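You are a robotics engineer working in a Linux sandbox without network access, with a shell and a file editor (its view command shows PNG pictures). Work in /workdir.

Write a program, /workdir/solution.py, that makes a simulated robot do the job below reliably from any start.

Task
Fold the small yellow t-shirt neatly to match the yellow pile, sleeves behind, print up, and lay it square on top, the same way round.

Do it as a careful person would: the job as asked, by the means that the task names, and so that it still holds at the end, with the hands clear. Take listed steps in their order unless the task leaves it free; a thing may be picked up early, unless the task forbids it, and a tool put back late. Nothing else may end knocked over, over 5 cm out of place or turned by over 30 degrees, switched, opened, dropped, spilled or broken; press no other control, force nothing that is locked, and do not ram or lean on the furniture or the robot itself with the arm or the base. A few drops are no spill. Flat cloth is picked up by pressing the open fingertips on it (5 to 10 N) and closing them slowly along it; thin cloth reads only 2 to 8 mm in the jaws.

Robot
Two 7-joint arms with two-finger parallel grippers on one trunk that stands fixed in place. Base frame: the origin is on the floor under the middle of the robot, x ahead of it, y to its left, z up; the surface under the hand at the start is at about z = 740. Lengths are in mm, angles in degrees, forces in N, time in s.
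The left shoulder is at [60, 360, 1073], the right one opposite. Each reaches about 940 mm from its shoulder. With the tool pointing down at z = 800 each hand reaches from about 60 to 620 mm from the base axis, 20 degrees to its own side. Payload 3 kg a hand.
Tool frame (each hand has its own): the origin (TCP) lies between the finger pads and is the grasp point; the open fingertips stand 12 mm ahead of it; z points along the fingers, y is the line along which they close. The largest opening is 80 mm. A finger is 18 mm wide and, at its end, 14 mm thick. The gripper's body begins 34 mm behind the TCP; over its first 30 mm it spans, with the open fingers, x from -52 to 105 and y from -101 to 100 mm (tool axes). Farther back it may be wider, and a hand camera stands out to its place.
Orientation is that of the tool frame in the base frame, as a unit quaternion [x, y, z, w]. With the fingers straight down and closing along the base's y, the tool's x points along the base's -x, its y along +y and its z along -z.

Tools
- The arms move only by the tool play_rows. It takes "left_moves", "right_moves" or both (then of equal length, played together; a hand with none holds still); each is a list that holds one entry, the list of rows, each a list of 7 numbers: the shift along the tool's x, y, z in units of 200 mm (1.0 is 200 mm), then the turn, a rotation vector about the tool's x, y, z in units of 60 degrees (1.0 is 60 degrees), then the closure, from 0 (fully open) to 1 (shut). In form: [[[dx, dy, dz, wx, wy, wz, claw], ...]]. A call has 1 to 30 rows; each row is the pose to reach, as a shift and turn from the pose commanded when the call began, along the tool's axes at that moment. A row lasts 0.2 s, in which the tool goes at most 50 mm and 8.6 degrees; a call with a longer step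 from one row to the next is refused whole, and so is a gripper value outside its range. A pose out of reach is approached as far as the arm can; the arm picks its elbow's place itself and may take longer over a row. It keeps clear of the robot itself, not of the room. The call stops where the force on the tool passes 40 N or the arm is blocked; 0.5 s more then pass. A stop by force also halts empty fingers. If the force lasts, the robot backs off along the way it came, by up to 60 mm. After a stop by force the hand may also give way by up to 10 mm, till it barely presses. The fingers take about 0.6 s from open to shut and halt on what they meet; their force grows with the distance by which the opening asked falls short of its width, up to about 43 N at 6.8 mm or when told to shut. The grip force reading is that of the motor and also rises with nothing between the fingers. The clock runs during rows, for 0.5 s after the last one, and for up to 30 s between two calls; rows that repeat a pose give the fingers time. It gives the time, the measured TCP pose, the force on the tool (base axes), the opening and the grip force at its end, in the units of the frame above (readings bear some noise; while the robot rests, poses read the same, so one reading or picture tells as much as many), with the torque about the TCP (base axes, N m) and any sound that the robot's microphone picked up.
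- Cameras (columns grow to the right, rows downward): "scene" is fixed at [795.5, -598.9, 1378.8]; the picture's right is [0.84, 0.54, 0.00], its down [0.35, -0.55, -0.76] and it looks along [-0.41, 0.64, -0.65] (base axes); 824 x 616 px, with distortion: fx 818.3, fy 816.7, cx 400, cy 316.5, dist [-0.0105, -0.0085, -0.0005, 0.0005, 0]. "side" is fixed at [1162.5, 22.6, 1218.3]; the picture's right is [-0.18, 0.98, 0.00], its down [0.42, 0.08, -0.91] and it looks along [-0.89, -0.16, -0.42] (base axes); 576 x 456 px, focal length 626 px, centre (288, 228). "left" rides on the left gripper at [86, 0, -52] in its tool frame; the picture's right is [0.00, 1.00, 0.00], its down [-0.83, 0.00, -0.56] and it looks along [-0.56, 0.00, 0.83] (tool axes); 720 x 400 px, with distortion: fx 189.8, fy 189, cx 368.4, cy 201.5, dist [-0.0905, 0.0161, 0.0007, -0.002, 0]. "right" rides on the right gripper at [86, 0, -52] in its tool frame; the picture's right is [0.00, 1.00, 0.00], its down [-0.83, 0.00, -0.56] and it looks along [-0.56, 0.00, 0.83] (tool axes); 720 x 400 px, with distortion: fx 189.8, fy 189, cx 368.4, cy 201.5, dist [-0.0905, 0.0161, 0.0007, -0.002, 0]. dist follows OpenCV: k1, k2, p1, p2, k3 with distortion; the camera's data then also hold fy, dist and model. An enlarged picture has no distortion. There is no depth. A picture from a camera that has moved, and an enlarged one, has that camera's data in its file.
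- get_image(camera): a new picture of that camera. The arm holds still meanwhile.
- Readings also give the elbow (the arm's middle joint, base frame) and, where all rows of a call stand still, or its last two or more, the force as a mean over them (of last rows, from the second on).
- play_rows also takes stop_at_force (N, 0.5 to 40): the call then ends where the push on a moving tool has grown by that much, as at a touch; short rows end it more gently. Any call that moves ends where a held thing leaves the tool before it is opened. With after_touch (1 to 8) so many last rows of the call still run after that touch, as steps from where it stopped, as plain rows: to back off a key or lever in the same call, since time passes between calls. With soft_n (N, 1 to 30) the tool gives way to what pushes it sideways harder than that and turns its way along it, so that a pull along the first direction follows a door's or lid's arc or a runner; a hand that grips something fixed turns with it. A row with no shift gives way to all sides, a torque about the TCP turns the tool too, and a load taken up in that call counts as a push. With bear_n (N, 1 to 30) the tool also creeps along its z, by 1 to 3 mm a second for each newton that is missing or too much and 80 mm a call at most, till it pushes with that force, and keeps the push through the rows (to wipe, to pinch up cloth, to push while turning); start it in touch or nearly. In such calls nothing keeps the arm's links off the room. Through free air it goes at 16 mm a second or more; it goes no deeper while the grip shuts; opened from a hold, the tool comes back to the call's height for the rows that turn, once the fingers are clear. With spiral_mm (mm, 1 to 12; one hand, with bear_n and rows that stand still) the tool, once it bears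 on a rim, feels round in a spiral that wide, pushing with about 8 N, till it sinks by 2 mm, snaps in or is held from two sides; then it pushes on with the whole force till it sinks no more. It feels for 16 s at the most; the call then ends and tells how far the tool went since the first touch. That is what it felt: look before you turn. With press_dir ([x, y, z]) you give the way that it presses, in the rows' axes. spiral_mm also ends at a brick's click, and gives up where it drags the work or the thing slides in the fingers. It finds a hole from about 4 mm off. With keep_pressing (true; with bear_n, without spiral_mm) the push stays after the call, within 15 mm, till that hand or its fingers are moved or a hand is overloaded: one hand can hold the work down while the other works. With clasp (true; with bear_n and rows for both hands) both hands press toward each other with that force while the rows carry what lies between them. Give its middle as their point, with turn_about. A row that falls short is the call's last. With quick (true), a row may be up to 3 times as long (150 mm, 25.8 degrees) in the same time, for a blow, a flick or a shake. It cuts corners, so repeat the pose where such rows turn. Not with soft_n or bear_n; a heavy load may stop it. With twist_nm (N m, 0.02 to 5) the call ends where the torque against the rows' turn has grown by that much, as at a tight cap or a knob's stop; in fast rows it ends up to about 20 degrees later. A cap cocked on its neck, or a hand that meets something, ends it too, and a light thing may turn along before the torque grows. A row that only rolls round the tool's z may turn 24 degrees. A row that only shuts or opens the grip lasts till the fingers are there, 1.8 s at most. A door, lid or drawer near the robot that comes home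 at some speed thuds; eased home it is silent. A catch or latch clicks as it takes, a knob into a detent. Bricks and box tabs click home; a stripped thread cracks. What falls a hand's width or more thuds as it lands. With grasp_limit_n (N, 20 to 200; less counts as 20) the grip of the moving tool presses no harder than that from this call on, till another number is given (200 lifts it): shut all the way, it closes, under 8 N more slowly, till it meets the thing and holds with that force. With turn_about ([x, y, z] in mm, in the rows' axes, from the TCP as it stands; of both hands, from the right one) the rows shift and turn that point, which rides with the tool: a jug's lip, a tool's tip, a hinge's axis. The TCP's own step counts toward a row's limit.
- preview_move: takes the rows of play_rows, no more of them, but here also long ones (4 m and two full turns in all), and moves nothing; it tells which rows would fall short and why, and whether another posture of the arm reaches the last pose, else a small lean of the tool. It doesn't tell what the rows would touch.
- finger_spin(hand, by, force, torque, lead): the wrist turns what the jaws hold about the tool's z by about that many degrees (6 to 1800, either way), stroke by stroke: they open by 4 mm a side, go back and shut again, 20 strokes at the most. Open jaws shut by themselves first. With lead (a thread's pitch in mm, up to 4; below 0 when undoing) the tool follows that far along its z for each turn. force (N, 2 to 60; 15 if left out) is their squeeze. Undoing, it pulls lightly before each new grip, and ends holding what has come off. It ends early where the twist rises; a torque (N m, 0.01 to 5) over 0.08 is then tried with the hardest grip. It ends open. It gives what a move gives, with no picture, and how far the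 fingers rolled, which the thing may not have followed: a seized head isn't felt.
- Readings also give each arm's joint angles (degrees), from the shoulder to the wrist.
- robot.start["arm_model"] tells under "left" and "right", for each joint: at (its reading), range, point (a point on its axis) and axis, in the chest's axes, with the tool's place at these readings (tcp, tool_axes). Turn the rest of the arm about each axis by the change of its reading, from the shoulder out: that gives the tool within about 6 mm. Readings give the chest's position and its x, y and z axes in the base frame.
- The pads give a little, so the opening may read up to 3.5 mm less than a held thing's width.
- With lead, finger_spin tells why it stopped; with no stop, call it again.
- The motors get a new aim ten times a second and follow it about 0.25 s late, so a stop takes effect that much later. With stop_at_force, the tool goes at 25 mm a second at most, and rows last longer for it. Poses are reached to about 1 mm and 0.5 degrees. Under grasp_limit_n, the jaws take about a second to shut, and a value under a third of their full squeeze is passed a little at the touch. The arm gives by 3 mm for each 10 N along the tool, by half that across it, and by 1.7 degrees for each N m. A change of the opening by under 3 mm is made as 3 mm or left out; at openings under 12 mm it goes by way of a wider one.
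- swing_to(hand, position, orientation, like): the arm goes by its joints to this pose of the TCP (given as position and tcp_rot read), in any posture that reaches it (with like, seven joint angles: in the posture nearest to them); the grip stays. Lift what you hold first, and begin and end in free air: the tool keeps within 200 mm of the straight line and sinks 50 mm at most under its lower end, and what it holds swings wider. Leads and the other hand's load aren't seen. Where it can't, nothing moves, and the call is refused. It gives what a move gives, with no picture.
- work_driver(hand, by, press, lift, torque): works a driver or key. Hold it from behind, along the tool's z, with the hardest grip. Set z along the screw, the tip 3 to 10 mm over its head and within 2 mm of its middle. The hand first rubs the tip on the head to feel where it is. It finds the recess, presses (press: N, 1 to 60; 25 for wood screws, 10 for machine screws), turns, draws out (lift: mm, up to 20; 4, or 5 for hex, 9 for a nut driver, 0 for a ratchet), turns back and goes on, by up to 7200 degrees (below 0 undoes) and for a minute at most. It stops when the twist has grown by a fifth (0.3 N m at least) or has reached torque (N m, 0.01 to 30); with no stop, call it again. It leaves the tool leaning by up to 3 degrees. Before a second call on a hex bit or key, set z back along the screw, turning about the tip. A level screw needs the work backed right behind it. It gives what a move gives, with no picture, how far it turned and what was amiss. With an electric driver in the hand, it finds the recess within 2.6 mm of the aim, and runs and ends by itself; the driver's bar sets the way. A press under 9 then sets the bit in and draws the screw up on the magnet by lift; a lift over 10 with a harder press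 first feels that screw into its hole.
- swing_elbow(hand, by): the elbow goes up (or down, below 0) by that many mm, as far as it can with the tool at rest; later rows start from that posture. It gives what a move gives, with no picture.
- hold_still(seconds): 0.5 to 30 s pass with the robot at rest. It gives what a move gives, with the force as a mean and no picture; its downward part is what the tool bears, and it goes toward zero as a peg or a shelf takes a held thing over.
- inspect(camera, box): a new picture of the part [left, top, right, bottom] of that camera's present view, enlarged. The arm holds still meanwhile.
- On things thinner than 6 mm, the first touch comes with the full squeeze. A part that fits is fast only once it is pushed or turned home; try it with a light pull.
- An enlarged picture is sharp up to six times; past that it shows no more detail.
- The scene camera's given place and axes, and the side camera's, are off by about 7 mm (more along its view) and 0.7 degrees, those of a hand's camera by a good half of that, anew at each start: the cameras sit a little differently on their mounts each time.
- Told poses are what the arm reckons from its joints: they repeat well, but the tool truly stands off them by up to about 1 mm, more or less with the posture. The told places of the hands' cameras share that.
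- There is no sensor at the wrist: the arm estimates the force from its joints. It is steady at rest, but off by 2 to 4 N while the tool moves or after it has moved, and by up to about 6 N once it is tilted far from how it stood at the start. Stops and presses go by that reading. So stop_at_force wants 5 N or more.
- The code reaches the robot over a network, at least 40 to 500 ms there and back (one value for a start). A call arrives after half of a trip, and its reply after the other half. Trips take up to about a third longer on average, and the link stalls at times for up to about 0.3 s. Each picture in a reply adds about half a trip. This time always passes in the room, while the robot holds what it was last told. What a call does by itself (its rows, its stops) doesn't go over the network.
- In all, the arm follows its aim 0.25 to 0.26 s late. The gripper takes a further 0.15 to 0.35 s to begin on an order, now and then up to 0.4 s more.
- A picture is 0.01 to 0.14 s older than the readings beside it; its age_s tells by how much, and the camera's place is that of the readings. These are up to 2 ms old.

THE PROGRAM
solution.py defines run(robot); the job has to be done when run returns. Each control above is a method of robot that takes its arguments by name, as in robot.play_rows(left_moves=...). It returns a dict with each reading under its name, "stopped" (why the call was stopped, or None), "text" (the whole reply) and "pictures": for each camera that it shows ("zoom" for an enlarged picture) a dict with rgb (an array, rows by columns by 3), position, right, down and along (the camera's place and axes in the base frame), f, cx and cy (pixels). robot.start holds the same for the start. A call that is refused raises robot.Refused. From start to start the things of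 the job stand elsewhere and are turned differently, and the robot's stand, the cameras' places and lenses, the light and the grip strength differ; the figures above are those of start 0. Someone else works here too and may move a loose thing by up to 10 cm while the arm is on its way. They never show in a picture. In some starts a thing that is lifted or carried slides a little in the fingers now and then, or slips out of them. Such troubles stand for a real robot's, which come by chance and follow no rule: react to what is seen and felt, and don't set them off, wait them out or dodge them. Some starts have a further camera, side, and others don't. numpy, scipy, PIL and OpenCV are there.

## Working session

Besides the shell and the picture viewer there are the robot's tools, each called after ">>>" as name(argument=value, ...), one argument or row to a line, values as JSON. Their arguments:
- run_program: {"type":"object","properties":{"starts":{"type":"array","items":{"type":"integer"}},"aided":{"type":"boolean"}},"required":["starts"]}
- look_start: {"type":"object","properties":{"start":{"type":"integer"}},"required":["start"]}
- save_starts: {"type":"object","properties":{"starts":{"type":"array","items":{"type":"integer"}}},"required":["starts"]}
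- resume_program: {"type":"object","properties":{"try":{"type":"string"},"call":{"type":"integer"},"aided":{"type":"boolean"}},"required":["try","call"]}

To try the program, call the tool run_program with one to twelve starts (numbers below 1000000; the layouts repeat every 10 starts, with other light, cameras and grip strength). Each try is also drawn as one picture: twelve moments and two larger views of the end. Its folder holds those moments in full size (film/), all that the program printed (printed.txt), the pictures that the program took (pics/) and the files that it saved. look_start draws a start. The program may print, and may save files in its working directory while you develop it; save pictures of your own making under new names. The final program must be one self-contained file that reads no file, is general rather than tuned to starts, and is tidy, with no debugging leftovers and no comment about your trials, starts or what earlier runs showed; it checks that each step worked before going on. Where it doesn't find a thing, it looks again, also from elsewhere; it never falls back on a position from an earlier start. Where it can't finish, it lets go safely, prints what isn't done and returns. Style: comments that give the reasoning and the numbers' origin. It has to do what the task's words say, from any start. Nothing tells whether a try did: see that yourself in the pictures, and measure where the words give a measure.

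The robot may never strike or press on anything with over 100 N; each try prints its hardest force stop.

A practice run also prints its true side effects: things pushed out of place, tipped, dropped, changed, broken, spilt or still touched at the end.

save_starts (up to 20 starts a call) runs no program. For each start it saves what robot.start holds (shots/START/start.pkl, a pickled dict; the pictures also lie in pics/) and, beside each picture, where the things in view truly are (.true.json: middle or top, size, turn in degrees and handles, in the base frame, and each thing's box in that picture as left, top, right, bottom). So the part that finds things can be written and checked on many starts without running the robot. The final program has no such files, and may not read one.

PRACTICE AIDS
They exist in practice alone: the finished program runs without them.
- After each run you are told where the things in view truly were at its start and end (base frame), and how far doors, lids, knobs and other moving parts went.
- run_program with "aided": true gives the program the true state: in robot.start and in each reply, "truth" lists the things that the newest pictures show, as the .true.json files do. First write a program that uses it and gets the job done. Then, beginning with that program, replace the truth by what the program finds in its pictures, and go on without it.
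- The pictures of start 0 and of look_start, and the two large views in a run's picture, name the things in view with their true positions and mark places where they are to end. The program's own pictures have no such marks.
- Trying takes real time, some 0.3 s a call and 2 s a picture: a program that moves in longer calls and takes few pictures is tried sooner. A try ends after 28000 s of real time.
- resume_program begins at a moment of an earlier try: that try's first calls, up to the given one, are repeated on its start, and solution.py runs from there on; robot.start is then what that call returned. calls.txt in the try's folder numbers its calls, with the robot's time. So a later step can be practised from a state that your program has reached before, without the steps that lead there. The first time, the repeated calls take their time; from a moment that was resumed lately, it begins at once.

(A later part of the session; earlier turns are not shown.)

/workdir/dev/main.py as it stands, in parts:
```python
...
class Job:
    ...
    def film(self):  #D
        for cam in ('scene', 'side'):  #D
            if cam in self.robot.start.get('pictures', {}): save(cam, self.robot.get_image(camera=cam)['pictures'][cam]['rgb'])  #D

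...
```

>>> run_program(
  starts=[500,501,502,503,504,505,506,507,508,509],
)

```text
start 500: the program ran to its end; ended at 269 s after 80 calls; force stops 0; side effects: none; picture: runs/025_start500/film.png
truly, at the start (base frame, mm): small yellow t-shirt middle [663.0, -218.0, 770.0], its own corners (two of the hem, then the upper outer ends) [[629.0, -236.0, 747.0], [657.0, -236.0, 741.0], [725.0, -300.0, 741.0], [628.0, -120.0, 741.0]], the middle of its top edge [704.0, -190.0, 741.0], 21% lying open; folded yellow t-shirt middle [382.0, -171.0, 771.0], turned -86.0 degrees; folded yellow t-shirt middle [394.0, -165.0, 750.0], turned -88.0 degrees
truly, at the end (base frame, mm): small yellow t-shirt middle [364.0, -168.0, 795.0], its own corners (two of the hem, then the upper outer ends) [[470.0, -105.0, 786.0], [448.0, -203.0, 802.0], [401.0, -122.0, 803.0], [436.0, -185.0, 791.0]], the middle of its top edge [466.0, -163.0, 783.0], 27% lying open; blue primer bottle middle [385.0, 788.0, 777.0], turned -96.0 degrees; pink base coat bottle middle [340.0, 854.0, 777.0], turned -87.0 degrees; white top coat bottle middle [475.0, 788.0, 777.0], turned -86.0 degrees; red color coat bottle middle [430.0, 854.0, 777.0], turned -93.0 degrees; bamboo towel tray middle [380.0, 620.0, 751.0], turned -90.0 degrees; black bottle holder middle [570.0, 752.0, 751.0], turned -90.0 degrees
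The shirt lies folded on the pile.

start 501: the program ran to its end; ended at 471 s after 144 calls; force stops 0; side effects: none; picture: runs/025_start501/film.png
truly, at the start (base frame, mm): small yellow t-shirt middle [699.0, -44.0, 770.0], its own corners (two of the hem, then the upper outer ends) [[665.0, -62.0, 747.0], [692.0, -63.0, 741.0], [760.0, -127.0, 741.0], [666.0, 55.0, 741.0]], the middle of its top edge [740.0, -16.0, 741.0], 21% lying open; purple towel middle [644.0, 577.0, 761.0], its own corners [[746.0, 655.0, 746.0], [662.0, 573.0, 742.0], [704.0, 486.0, 743.0], [509.0, 594.0, 743.0]], 29% lying open; black bottle pump middle [952.0, 29.0, 816.0], turned 0.0 degrees; folded yellow t-shirt middle [388.0, -41.0, 771.0], turned -93.0 degrees; folded yellow t-shirt middle [398.0, -41.0, 750.0], turned -96.0 degrees
truly, at the end (base frame, mm): small yellow t-shirt middle [387.0, -26.0, 799.0], its own corners (two of the hem, then the upper outer ends) [[445.0, 7.0, 785.0], [470.0, -71.0, 786.0], [448.0, 34.0, 809.0], [439.0, -55.0, 800.0]], the middle of its top edge [491.0, -45.0, 783.0], 25% lying open; bamboo towel tray middle [380.0, 720.0, 751.0], turned -90.0 degrees; green cuticle gel bottle middle [295.0, 888.0, 777.0], turned -85.0 degrees; blue primer bottle middle [385.0, 888.0, 777.0], turned -96.0 degrees; white top coat bottle middle [475.0, 888.0, 777.0], turned -86.0 degrees; pink base coat bottle middle [340.0, 954.0, 777.0], turned -87.0 degrees; red color coat bottle middle [430.0, 954.0, 777.0], turned -93.0 degrees; black bottle holder middle [570.0, 852.0, 751.0], turned -90.0 degrees
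The shirt lies folded on the pile.

start 502: the program ran to its end; ended at 878 s after 239 calls; force stops 0; side effects: none; picture: runs/025_start502/film.png
truly, at the start (base frame, mm): small yellow t-shirt middle [692.0, -66.0, 770.0], its own corners (two of the hem, then the upper outer ends) [[654.0, -68.0, 747.0], [679.0, -80.0, 741.0], [716.0, -166.0, 741.0], [700.0, 38.0, 741.0]], the middle of its top edge [741.0, -57.0, 741.0], 21% lying open; folded yellow t-shirt middle [371.0, 6.0, 771.0], turned -95.0 degrees; folded yellow t-shirt middle [381.0, 4.0, 750.0], turned -98.0 degrees
truly, at the end (base frame, mm): small yellow t-shirt middle [377.0, 13.0, 800.0], its own corners (two of the hem, then the upper outer ends) [[440.0, 79.0, 787.0], [473.0, 8.0, 790.0], [421.0, 64.0, 798.0], [441.0, -28.0, 811.0]], the middle of its top edge [489.0, 13.0, 781.0], 25% lying open; bamboo towel tray middle [380.0, 770.0, 751.0], turned -90.0 degrees; green cuticle gel bottle middle [295.0, 938.0, 777.0], turned -85.0 degrees; blue primer bottle middle [385.0, 938.0, 777.0], turned -96.0 degrees; white top coat bottle middle [475.0, 938.0, 777.0], turned -86.0 degrees; pink base coat bottle middle [340.0, 1004.0, 777.0], turned -87.0 degrees; red color coat bottle middle [430.0, 1004.0, 777.0], turned -93.0 degrees; black bottle holder middle [570.0, 902.0, 751.0], turned -90.0 degrees
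Starting over: the sides don't fold evenly
The shirt lies folded on the pile.

start 503: the program ran to its end; ended at 337 s after 110 calls; force stops 0; side effects: none; picture: runs/025_start503/film.png
truly, at the start (base frame, mm): small yellow t-shirt middle [719.0, 203.0, 771.0], its own corners (two of the hem, then the upper outer ends) [[682.0, 193.0, 747.0], [709.0, 186.0, 741.0], [763.0, 110.0, 741.0], [706.0, 306.0, 741.0]], the middle of its top edge [765.0, 222.0, 741.0], 22% lying open; folded yellow t-shirt middle [423.0, 229.0, 771.0], turned -94.0 degrees; folded yellow t-shirt middle [433.0, 228.0, 750.0], turned -97.0 degrees
truly, at the end (base frame, mm): small yellow t-shirt middle [411.0, 230.0, 799.0], its own corners (two of the hem, then the upper outer ends) [[477.0, 265.0, 797.0], [503.0, 172.0, 793.0], [463.0, 254.0, 786.0], [457.0, 183.0, 808.0]], the middle of its top edge [517.0, 220.0, 785.0], 25% lying open; bamboo towel tray middle [430.0, 970.0, 751.0], turned -90.0 degrees
The shirt lies folded on the pile.

start 504: the program ran to its end; ended at 1030 s after 282 calls; force stops 0; side effects: none; picture: runs/025_start504/film.png
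truly, at the start (base frame, mm): small yellow t-shirt middle [662.0, 44.0, 770.0], its own corners (two of the hem, then the upper outer ends) [[624.0, 40.0, 747.0], [650.0, 29.0, 741.0], [691.0, -54.0, 741.0], [665.0, 148.0, 741.0]], the middle of its top edge [710.0, 56.0, 741.0], 21% lying open; folded yellow t-shirt middle [388.0, 2.0, 771.0], turned -94.0 degrees; folded yellow t-shirt middle [398.0, 1.0, 750.0], turned -96.0 degrees
truly, at the end (base frame, mm): small yellow t-shirt middle [376.0, 19.0, 800.0], its own corners (two of the hem, then the upper outer ends) [[439.0, 87.0, 789.0], [463.0, -21.0, 783.0], [437.0, 73.0, 803.0], [435.0, -36.0, 805.0]], the middle of its top edge [481.0, 4.0, 783.0], 25% lying open; bamboo towel tray middle [380.0, 770.0, 751.0], turned -90.0 degrees; black bottle holder middle [570.0, 902.0, 751.0], turned -90.0 degrees
Starting over: stopped in row 17 (left hand): the arm was blocked (arm near the other arm); the commanded pose is now the measured one
Starting over: stopped in row 17 (left hand): the arm was blocked (arm near the other arm); the commanded pose is now the measured one
Starting over: stopped in row 17 (left hand): the arm was blocked (arm near the other arm); the commanded pose is now the measured one
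The shirt lies folded on the pile.

start 505: the program ran to its end; ended at 462 s after 144 calls; force stops 0; side effects: none; picture: runs/025_start505/film.png
truly, at the start (base frame, mm): small yellow t-shirt middle [731.0, -117.0, 770.0], its own corners (two of the hem, then the upper outer ends) [[697.0, -134.0, 747.0], [724.0, -135.0, 741.0], [791.0, -200.0, 741.0], [698.0, -18.0, 741.0]], the middle of its top edge [772.0, -90.0, 741.0], 22% lying open; folded yellow t-shirt middle [430.0, -63.0, 771.0], turned -84.0 degrees; folded yellow t-shirt middle [441.0, -54.0, 750.0], turned -86.0 degrees
truly, at the end (base frame, mm): small yellow t-shirt middle [426.0, -72.0, 799.0], its own corners (two of the hem, then the upper outer ends) [[491.0, -44.0, 791.0], [521.0, -120.0, 789.0], [472.0, -43.0, 795.0], [476.0, -104.0, 812.0]], the middle of its top edge [531.0, -65.0, 783.0], 25% lying open; bamboo towel tray middle [430.0, 720.0, 751.0], turned -90.0 degrees; white top coat bottle middle [525.0, 888.0, 777.0], turned -86.0 degrees
The shirt lies folded on the pile.

start 506: the program ran to its end; ended at 465 s after 133 calls; force stops 0; side effects: none; picture: runs/025_start506/film.png
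truly, at the start (base frame, mm): small yellow t-shirt middle [721.0, -224.0, 770.0], its own corners (two of the hem, then the upper outer ends) [[689.0, -203.0, 747.0], [702.0, -227.0, 741.0], [679.0, -318.0, 741.0], [790.0, -146.0, 741.0]], the middle of its top edge [765.0, -246.0, 741.0], 22% lying open; folded yellow t-shirt middle [472.0, -56.0, 771.0], turned -139.0 degrees; folded yellow t-shirt middle [478.0, -64.0, 750.0], turned -142.0 degrees
truly, at the end (base frame, mm): small yellow t-shirt middle [464.0, -50.0, 799.0], its own corners (two of the hem, then the upper outer ends) [[536.0, -99.0, 803.0], [516.0, -102.0, 788.0], [544.0, -43.0, 800.0], [461.0, -118.0, 812.0]], the middle of its top edge [518.0, -134.0, 783.0], 24% lying open
Starting over: the left arm fell short
The shirt lies folded on the pile.

start 507: the program ran to its end; ended at 563 s after 186 calls; force stops 0; side effects: none; picture: runs/025_start507/film.png
truly, at the start (base frame, mm): small yellow t-shirt middle [659.0, -272.0, 770.0], its own corners (two of the hem, then the upper outer ends) [[629.0, -295.0, 747.0], [656.0, -291.0, 741.0], [735.0, -342.0, 741.0], [609.0, -181.0, 741.0]], the middle of its top edge [695.0, -237.0, 741.0], 21% lying open; folded yellow t-shirt middle [375.0, -236.0, 771.0], turned -91.0 degrees; folded yellow t-shirt middle [385.0, -234.0, 750.0], turned -93.0 degrees
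truly, at the end (base frame, mm): small yellow t-shirt middle [367.0, -229.0, 797.0], its own corners (two of the hem, then the upper outer ends) [[442.0, -186.0, 785.0], [445.0, -257.0, 786.0], [429.0, -203.0, 789.0], [410.0, -258.0, 808.0]], the middle of its top edge [473.0, -236.0, 783.0], 26% lying open; white top coat bottle middle [475.0, 688.0, 777.0], turned -86.0 degrees; bamboo towel tray middle [380.0, 520.0, 751.0], turned -90.0 degrees; black bottle holder middle [570.0, 652.0, 751.0], turned -90.0 degrees
The shirt lies folded on the pile.

start 508: the program ran to its end; ended at 256 s after 81 calls; force stops 0; side effects: none; picture: runs/025_start508/film.png
truly, at the start (base frame, mm): small yellow t-shirt middle [678.0, 49.0, 770.0], its own corners (two of the hem, then the upper outer ends) [[640.0, 46.0, 747.0], [665.0, 35.0, 741.0], [702.0, -51.0, 741.0], [686.0, 153.0, 741.0]], the middle of its top edge [727.0, 59.0, 741.0], 21% lying open; black bottle pump middle [952.0, 129.0, 816.0], turned 0.0 degrees
truly, at the end (base frame, mm): small yellow t-shirt middle [348.0, 44.0, 799.0], its own corners (two of the hem, then the upper outer ends) [[437.0, 94.0, 792.0], [397.0, -21.0, 794.0], [400.0, 82.0, 803.0], [419.0, 29.0, 800.0]], the middle of its top edge [448.0, 57.0, 783.0], 25% lying open; bamboo towel tray middle [380.0, 820.0, 751.0], turned -90.0 degrees
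The shirt lies folded on the pile.

start 509: the program ran to its end; ended at 941 s after 301 calls; force stops 0; side effects: none; picture: runs/025_start509/film.png
truly, at the start (base frame, mm): small yellow t-shirt middle [644.0, -107.0, 771.0], its own corners (two of the hem, then the upper outer ends) [[610.0, -124.0, 747.0], [637.0, -125.0, 741.0], [705.0, -190.0, 741.0], [611.0, -8.0, 741.0]], the middle of its top edge [685.0, -79.0, 741.0], 21% lying open; folded yellow t-shirt middle [383.0, -195.0, 771.0], turned -87.0 degrees; folded yellow t-shirt middle [394.0, -189.0, 750.0], turned -90.0 degrees
truly, at the end (base frame, mm): small yellow t-shirt middle [356.0, -187.0, 797.0], its own corners (two of the hem, then the upper outer ends) [[441.0, -136.0, 793.0], [418.0, -202.0, 790.0], [400.0, -156.0, 786.0], [420.0, -226.0, 796.0]], the middle of its top edge [479.0, -176.0, 784.0], 28% lying open; green cuticle gel bottle middle [295.0, 788.0, 777.0], turned -85.0 degrees; blue primer bottle middle [385.0, 788.0, 777.0], turned -96.0 degrees; pink base coat bottle middle [340.0, 854.0, 777.0], turned -87.0 degrees; white top coat bottle middle [475.0, 788.0, 777.0], turned -86.0 degrees; red color coat bottle middle [430.0, 854.0, 777.0], turned -93.0 degrees; bamboo towel tray middle [380.0, 620.0, 751.0], turned -90.0 degrees; black bottle holder middle [570.0, 752.0, 751.0], turned -90.0 degrees
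The shirt lies folded on the pile.
```

```bash
cd /workdir; python3 /tmp/meas.py 025; rm -rf __pycache__; cmp solution.py dev/solution_final2.py && echo same; grep -h "The pat" runs/025*/printed.txt
```

```text
500 size 221 x 194 edges off true pile (229x189) [-22.  13.] [13. -8.] stick 6 print off 7 slant -0
501 size 218 x 188 edges off true pile (229x189) [  3. -14.] [ 19. -20.] stick 5 print off 11 slant 2
502 size 228 x 186 edges off true pile (229x189) [ 17. -18.] [ 14. -17.] stick 14 print off 15 slant 9
503 size 214 x 186 edges off true pile (229x189) [-12.  -2.] [-1. -1.] stick 5 print off 3 slant 3
504 size 216 x 182 edges off true pile (229x189) [-21.   8.] [ 13. -20.] stick 6 print off 12 slant 1
505 size 209 x 183 edges off true pile (229x189) [ -6. -14.] [-13.   8.] stick 5 print off -3 slant 0
506 size 214 x 173 edges off true pile (229x189) [-14.  -1.] [-9. -7.] stick 1 print off 14 slant 1
507 size 221 x 191 edges off true pile (229x189) [-7. -2.] [ 22. -20.] stick 7 print off 8 slant 2
508 size 215 x 188 edges off true pile (229x189) [-14.  -0.] [ 21. -21.] stick 4 print off 3 slant 3
509 size 228 x 188 edges off true pile (229x189) [-21.  20.] [ 12. -13.] stick 4 print off 3 slant -1
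same
```

View /workdir/w/ends_025.png

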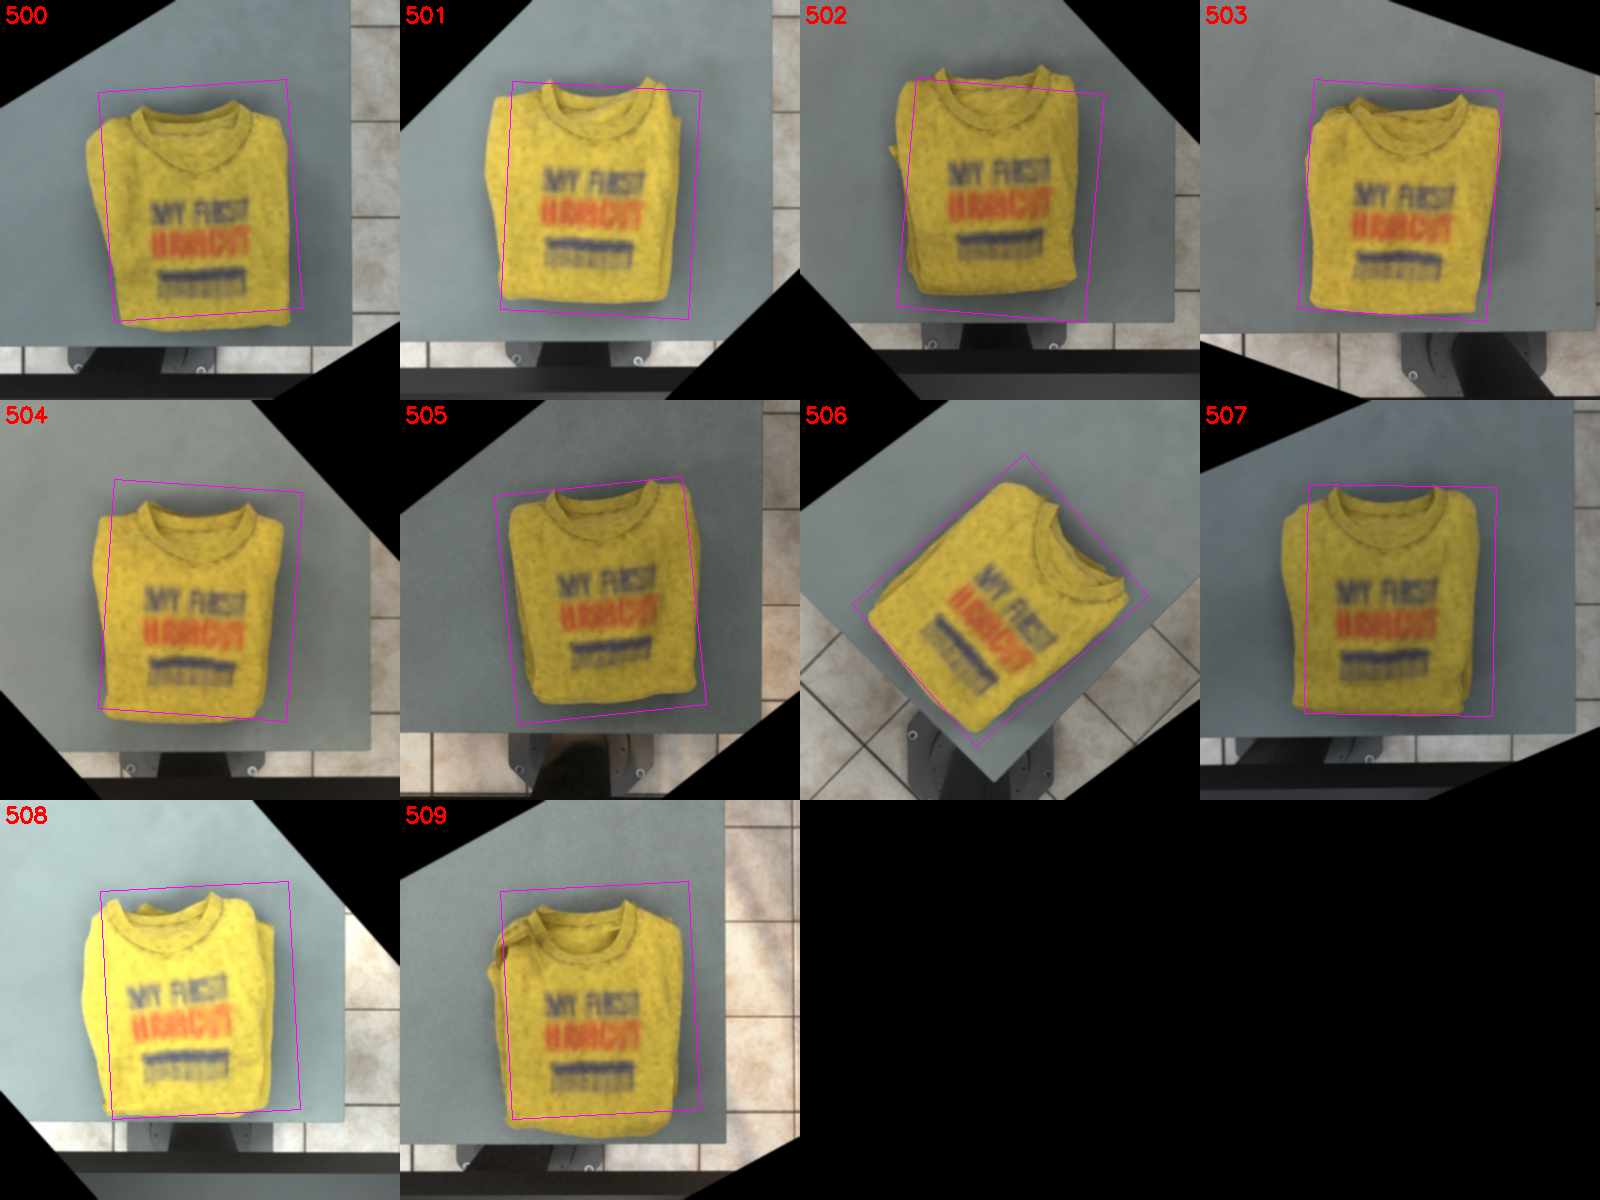

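```bash
cd /workdir; python3 - <<'E'
import glob,cv2,numpy as np
ims=[]
for d in sorted(glob.glob('runs/025_start*')):
    im=cv2.imread(d+'/film.png')[600:1000,0:640]; im=cv2.resize(im,(480,300),interpolation=cv2.INTER_AREA); cv2.putText(im,d[-3:],(5,24),0,.8,(0,0,255),2); ims.append(im)
ims+=[ims[0]*0]*2
cv2.imwrite('w/m.png',np.vstack([np.hstack(ims[i:i+4]) for i in (0,4,8)]))
E
grep -nE "#D|open\(|imwrite|truth|start [0-9]|trial" solution.py
```

```text
(no output)
```

View /workdir/w/m.png

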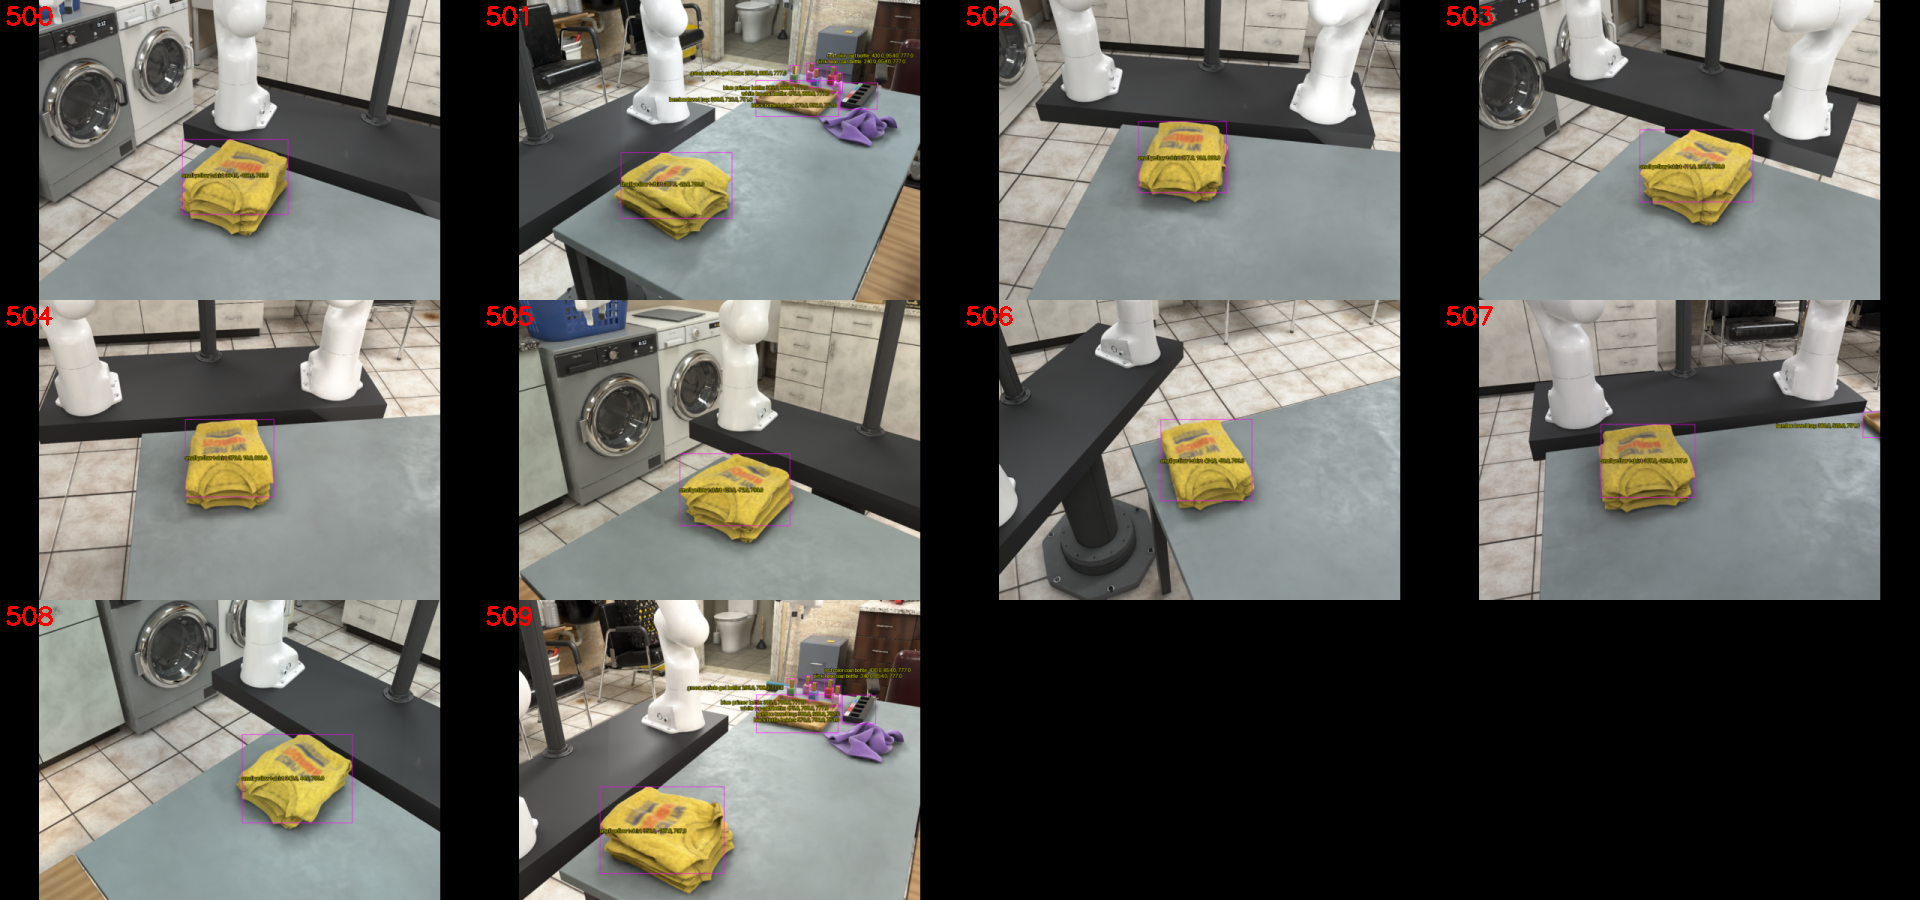

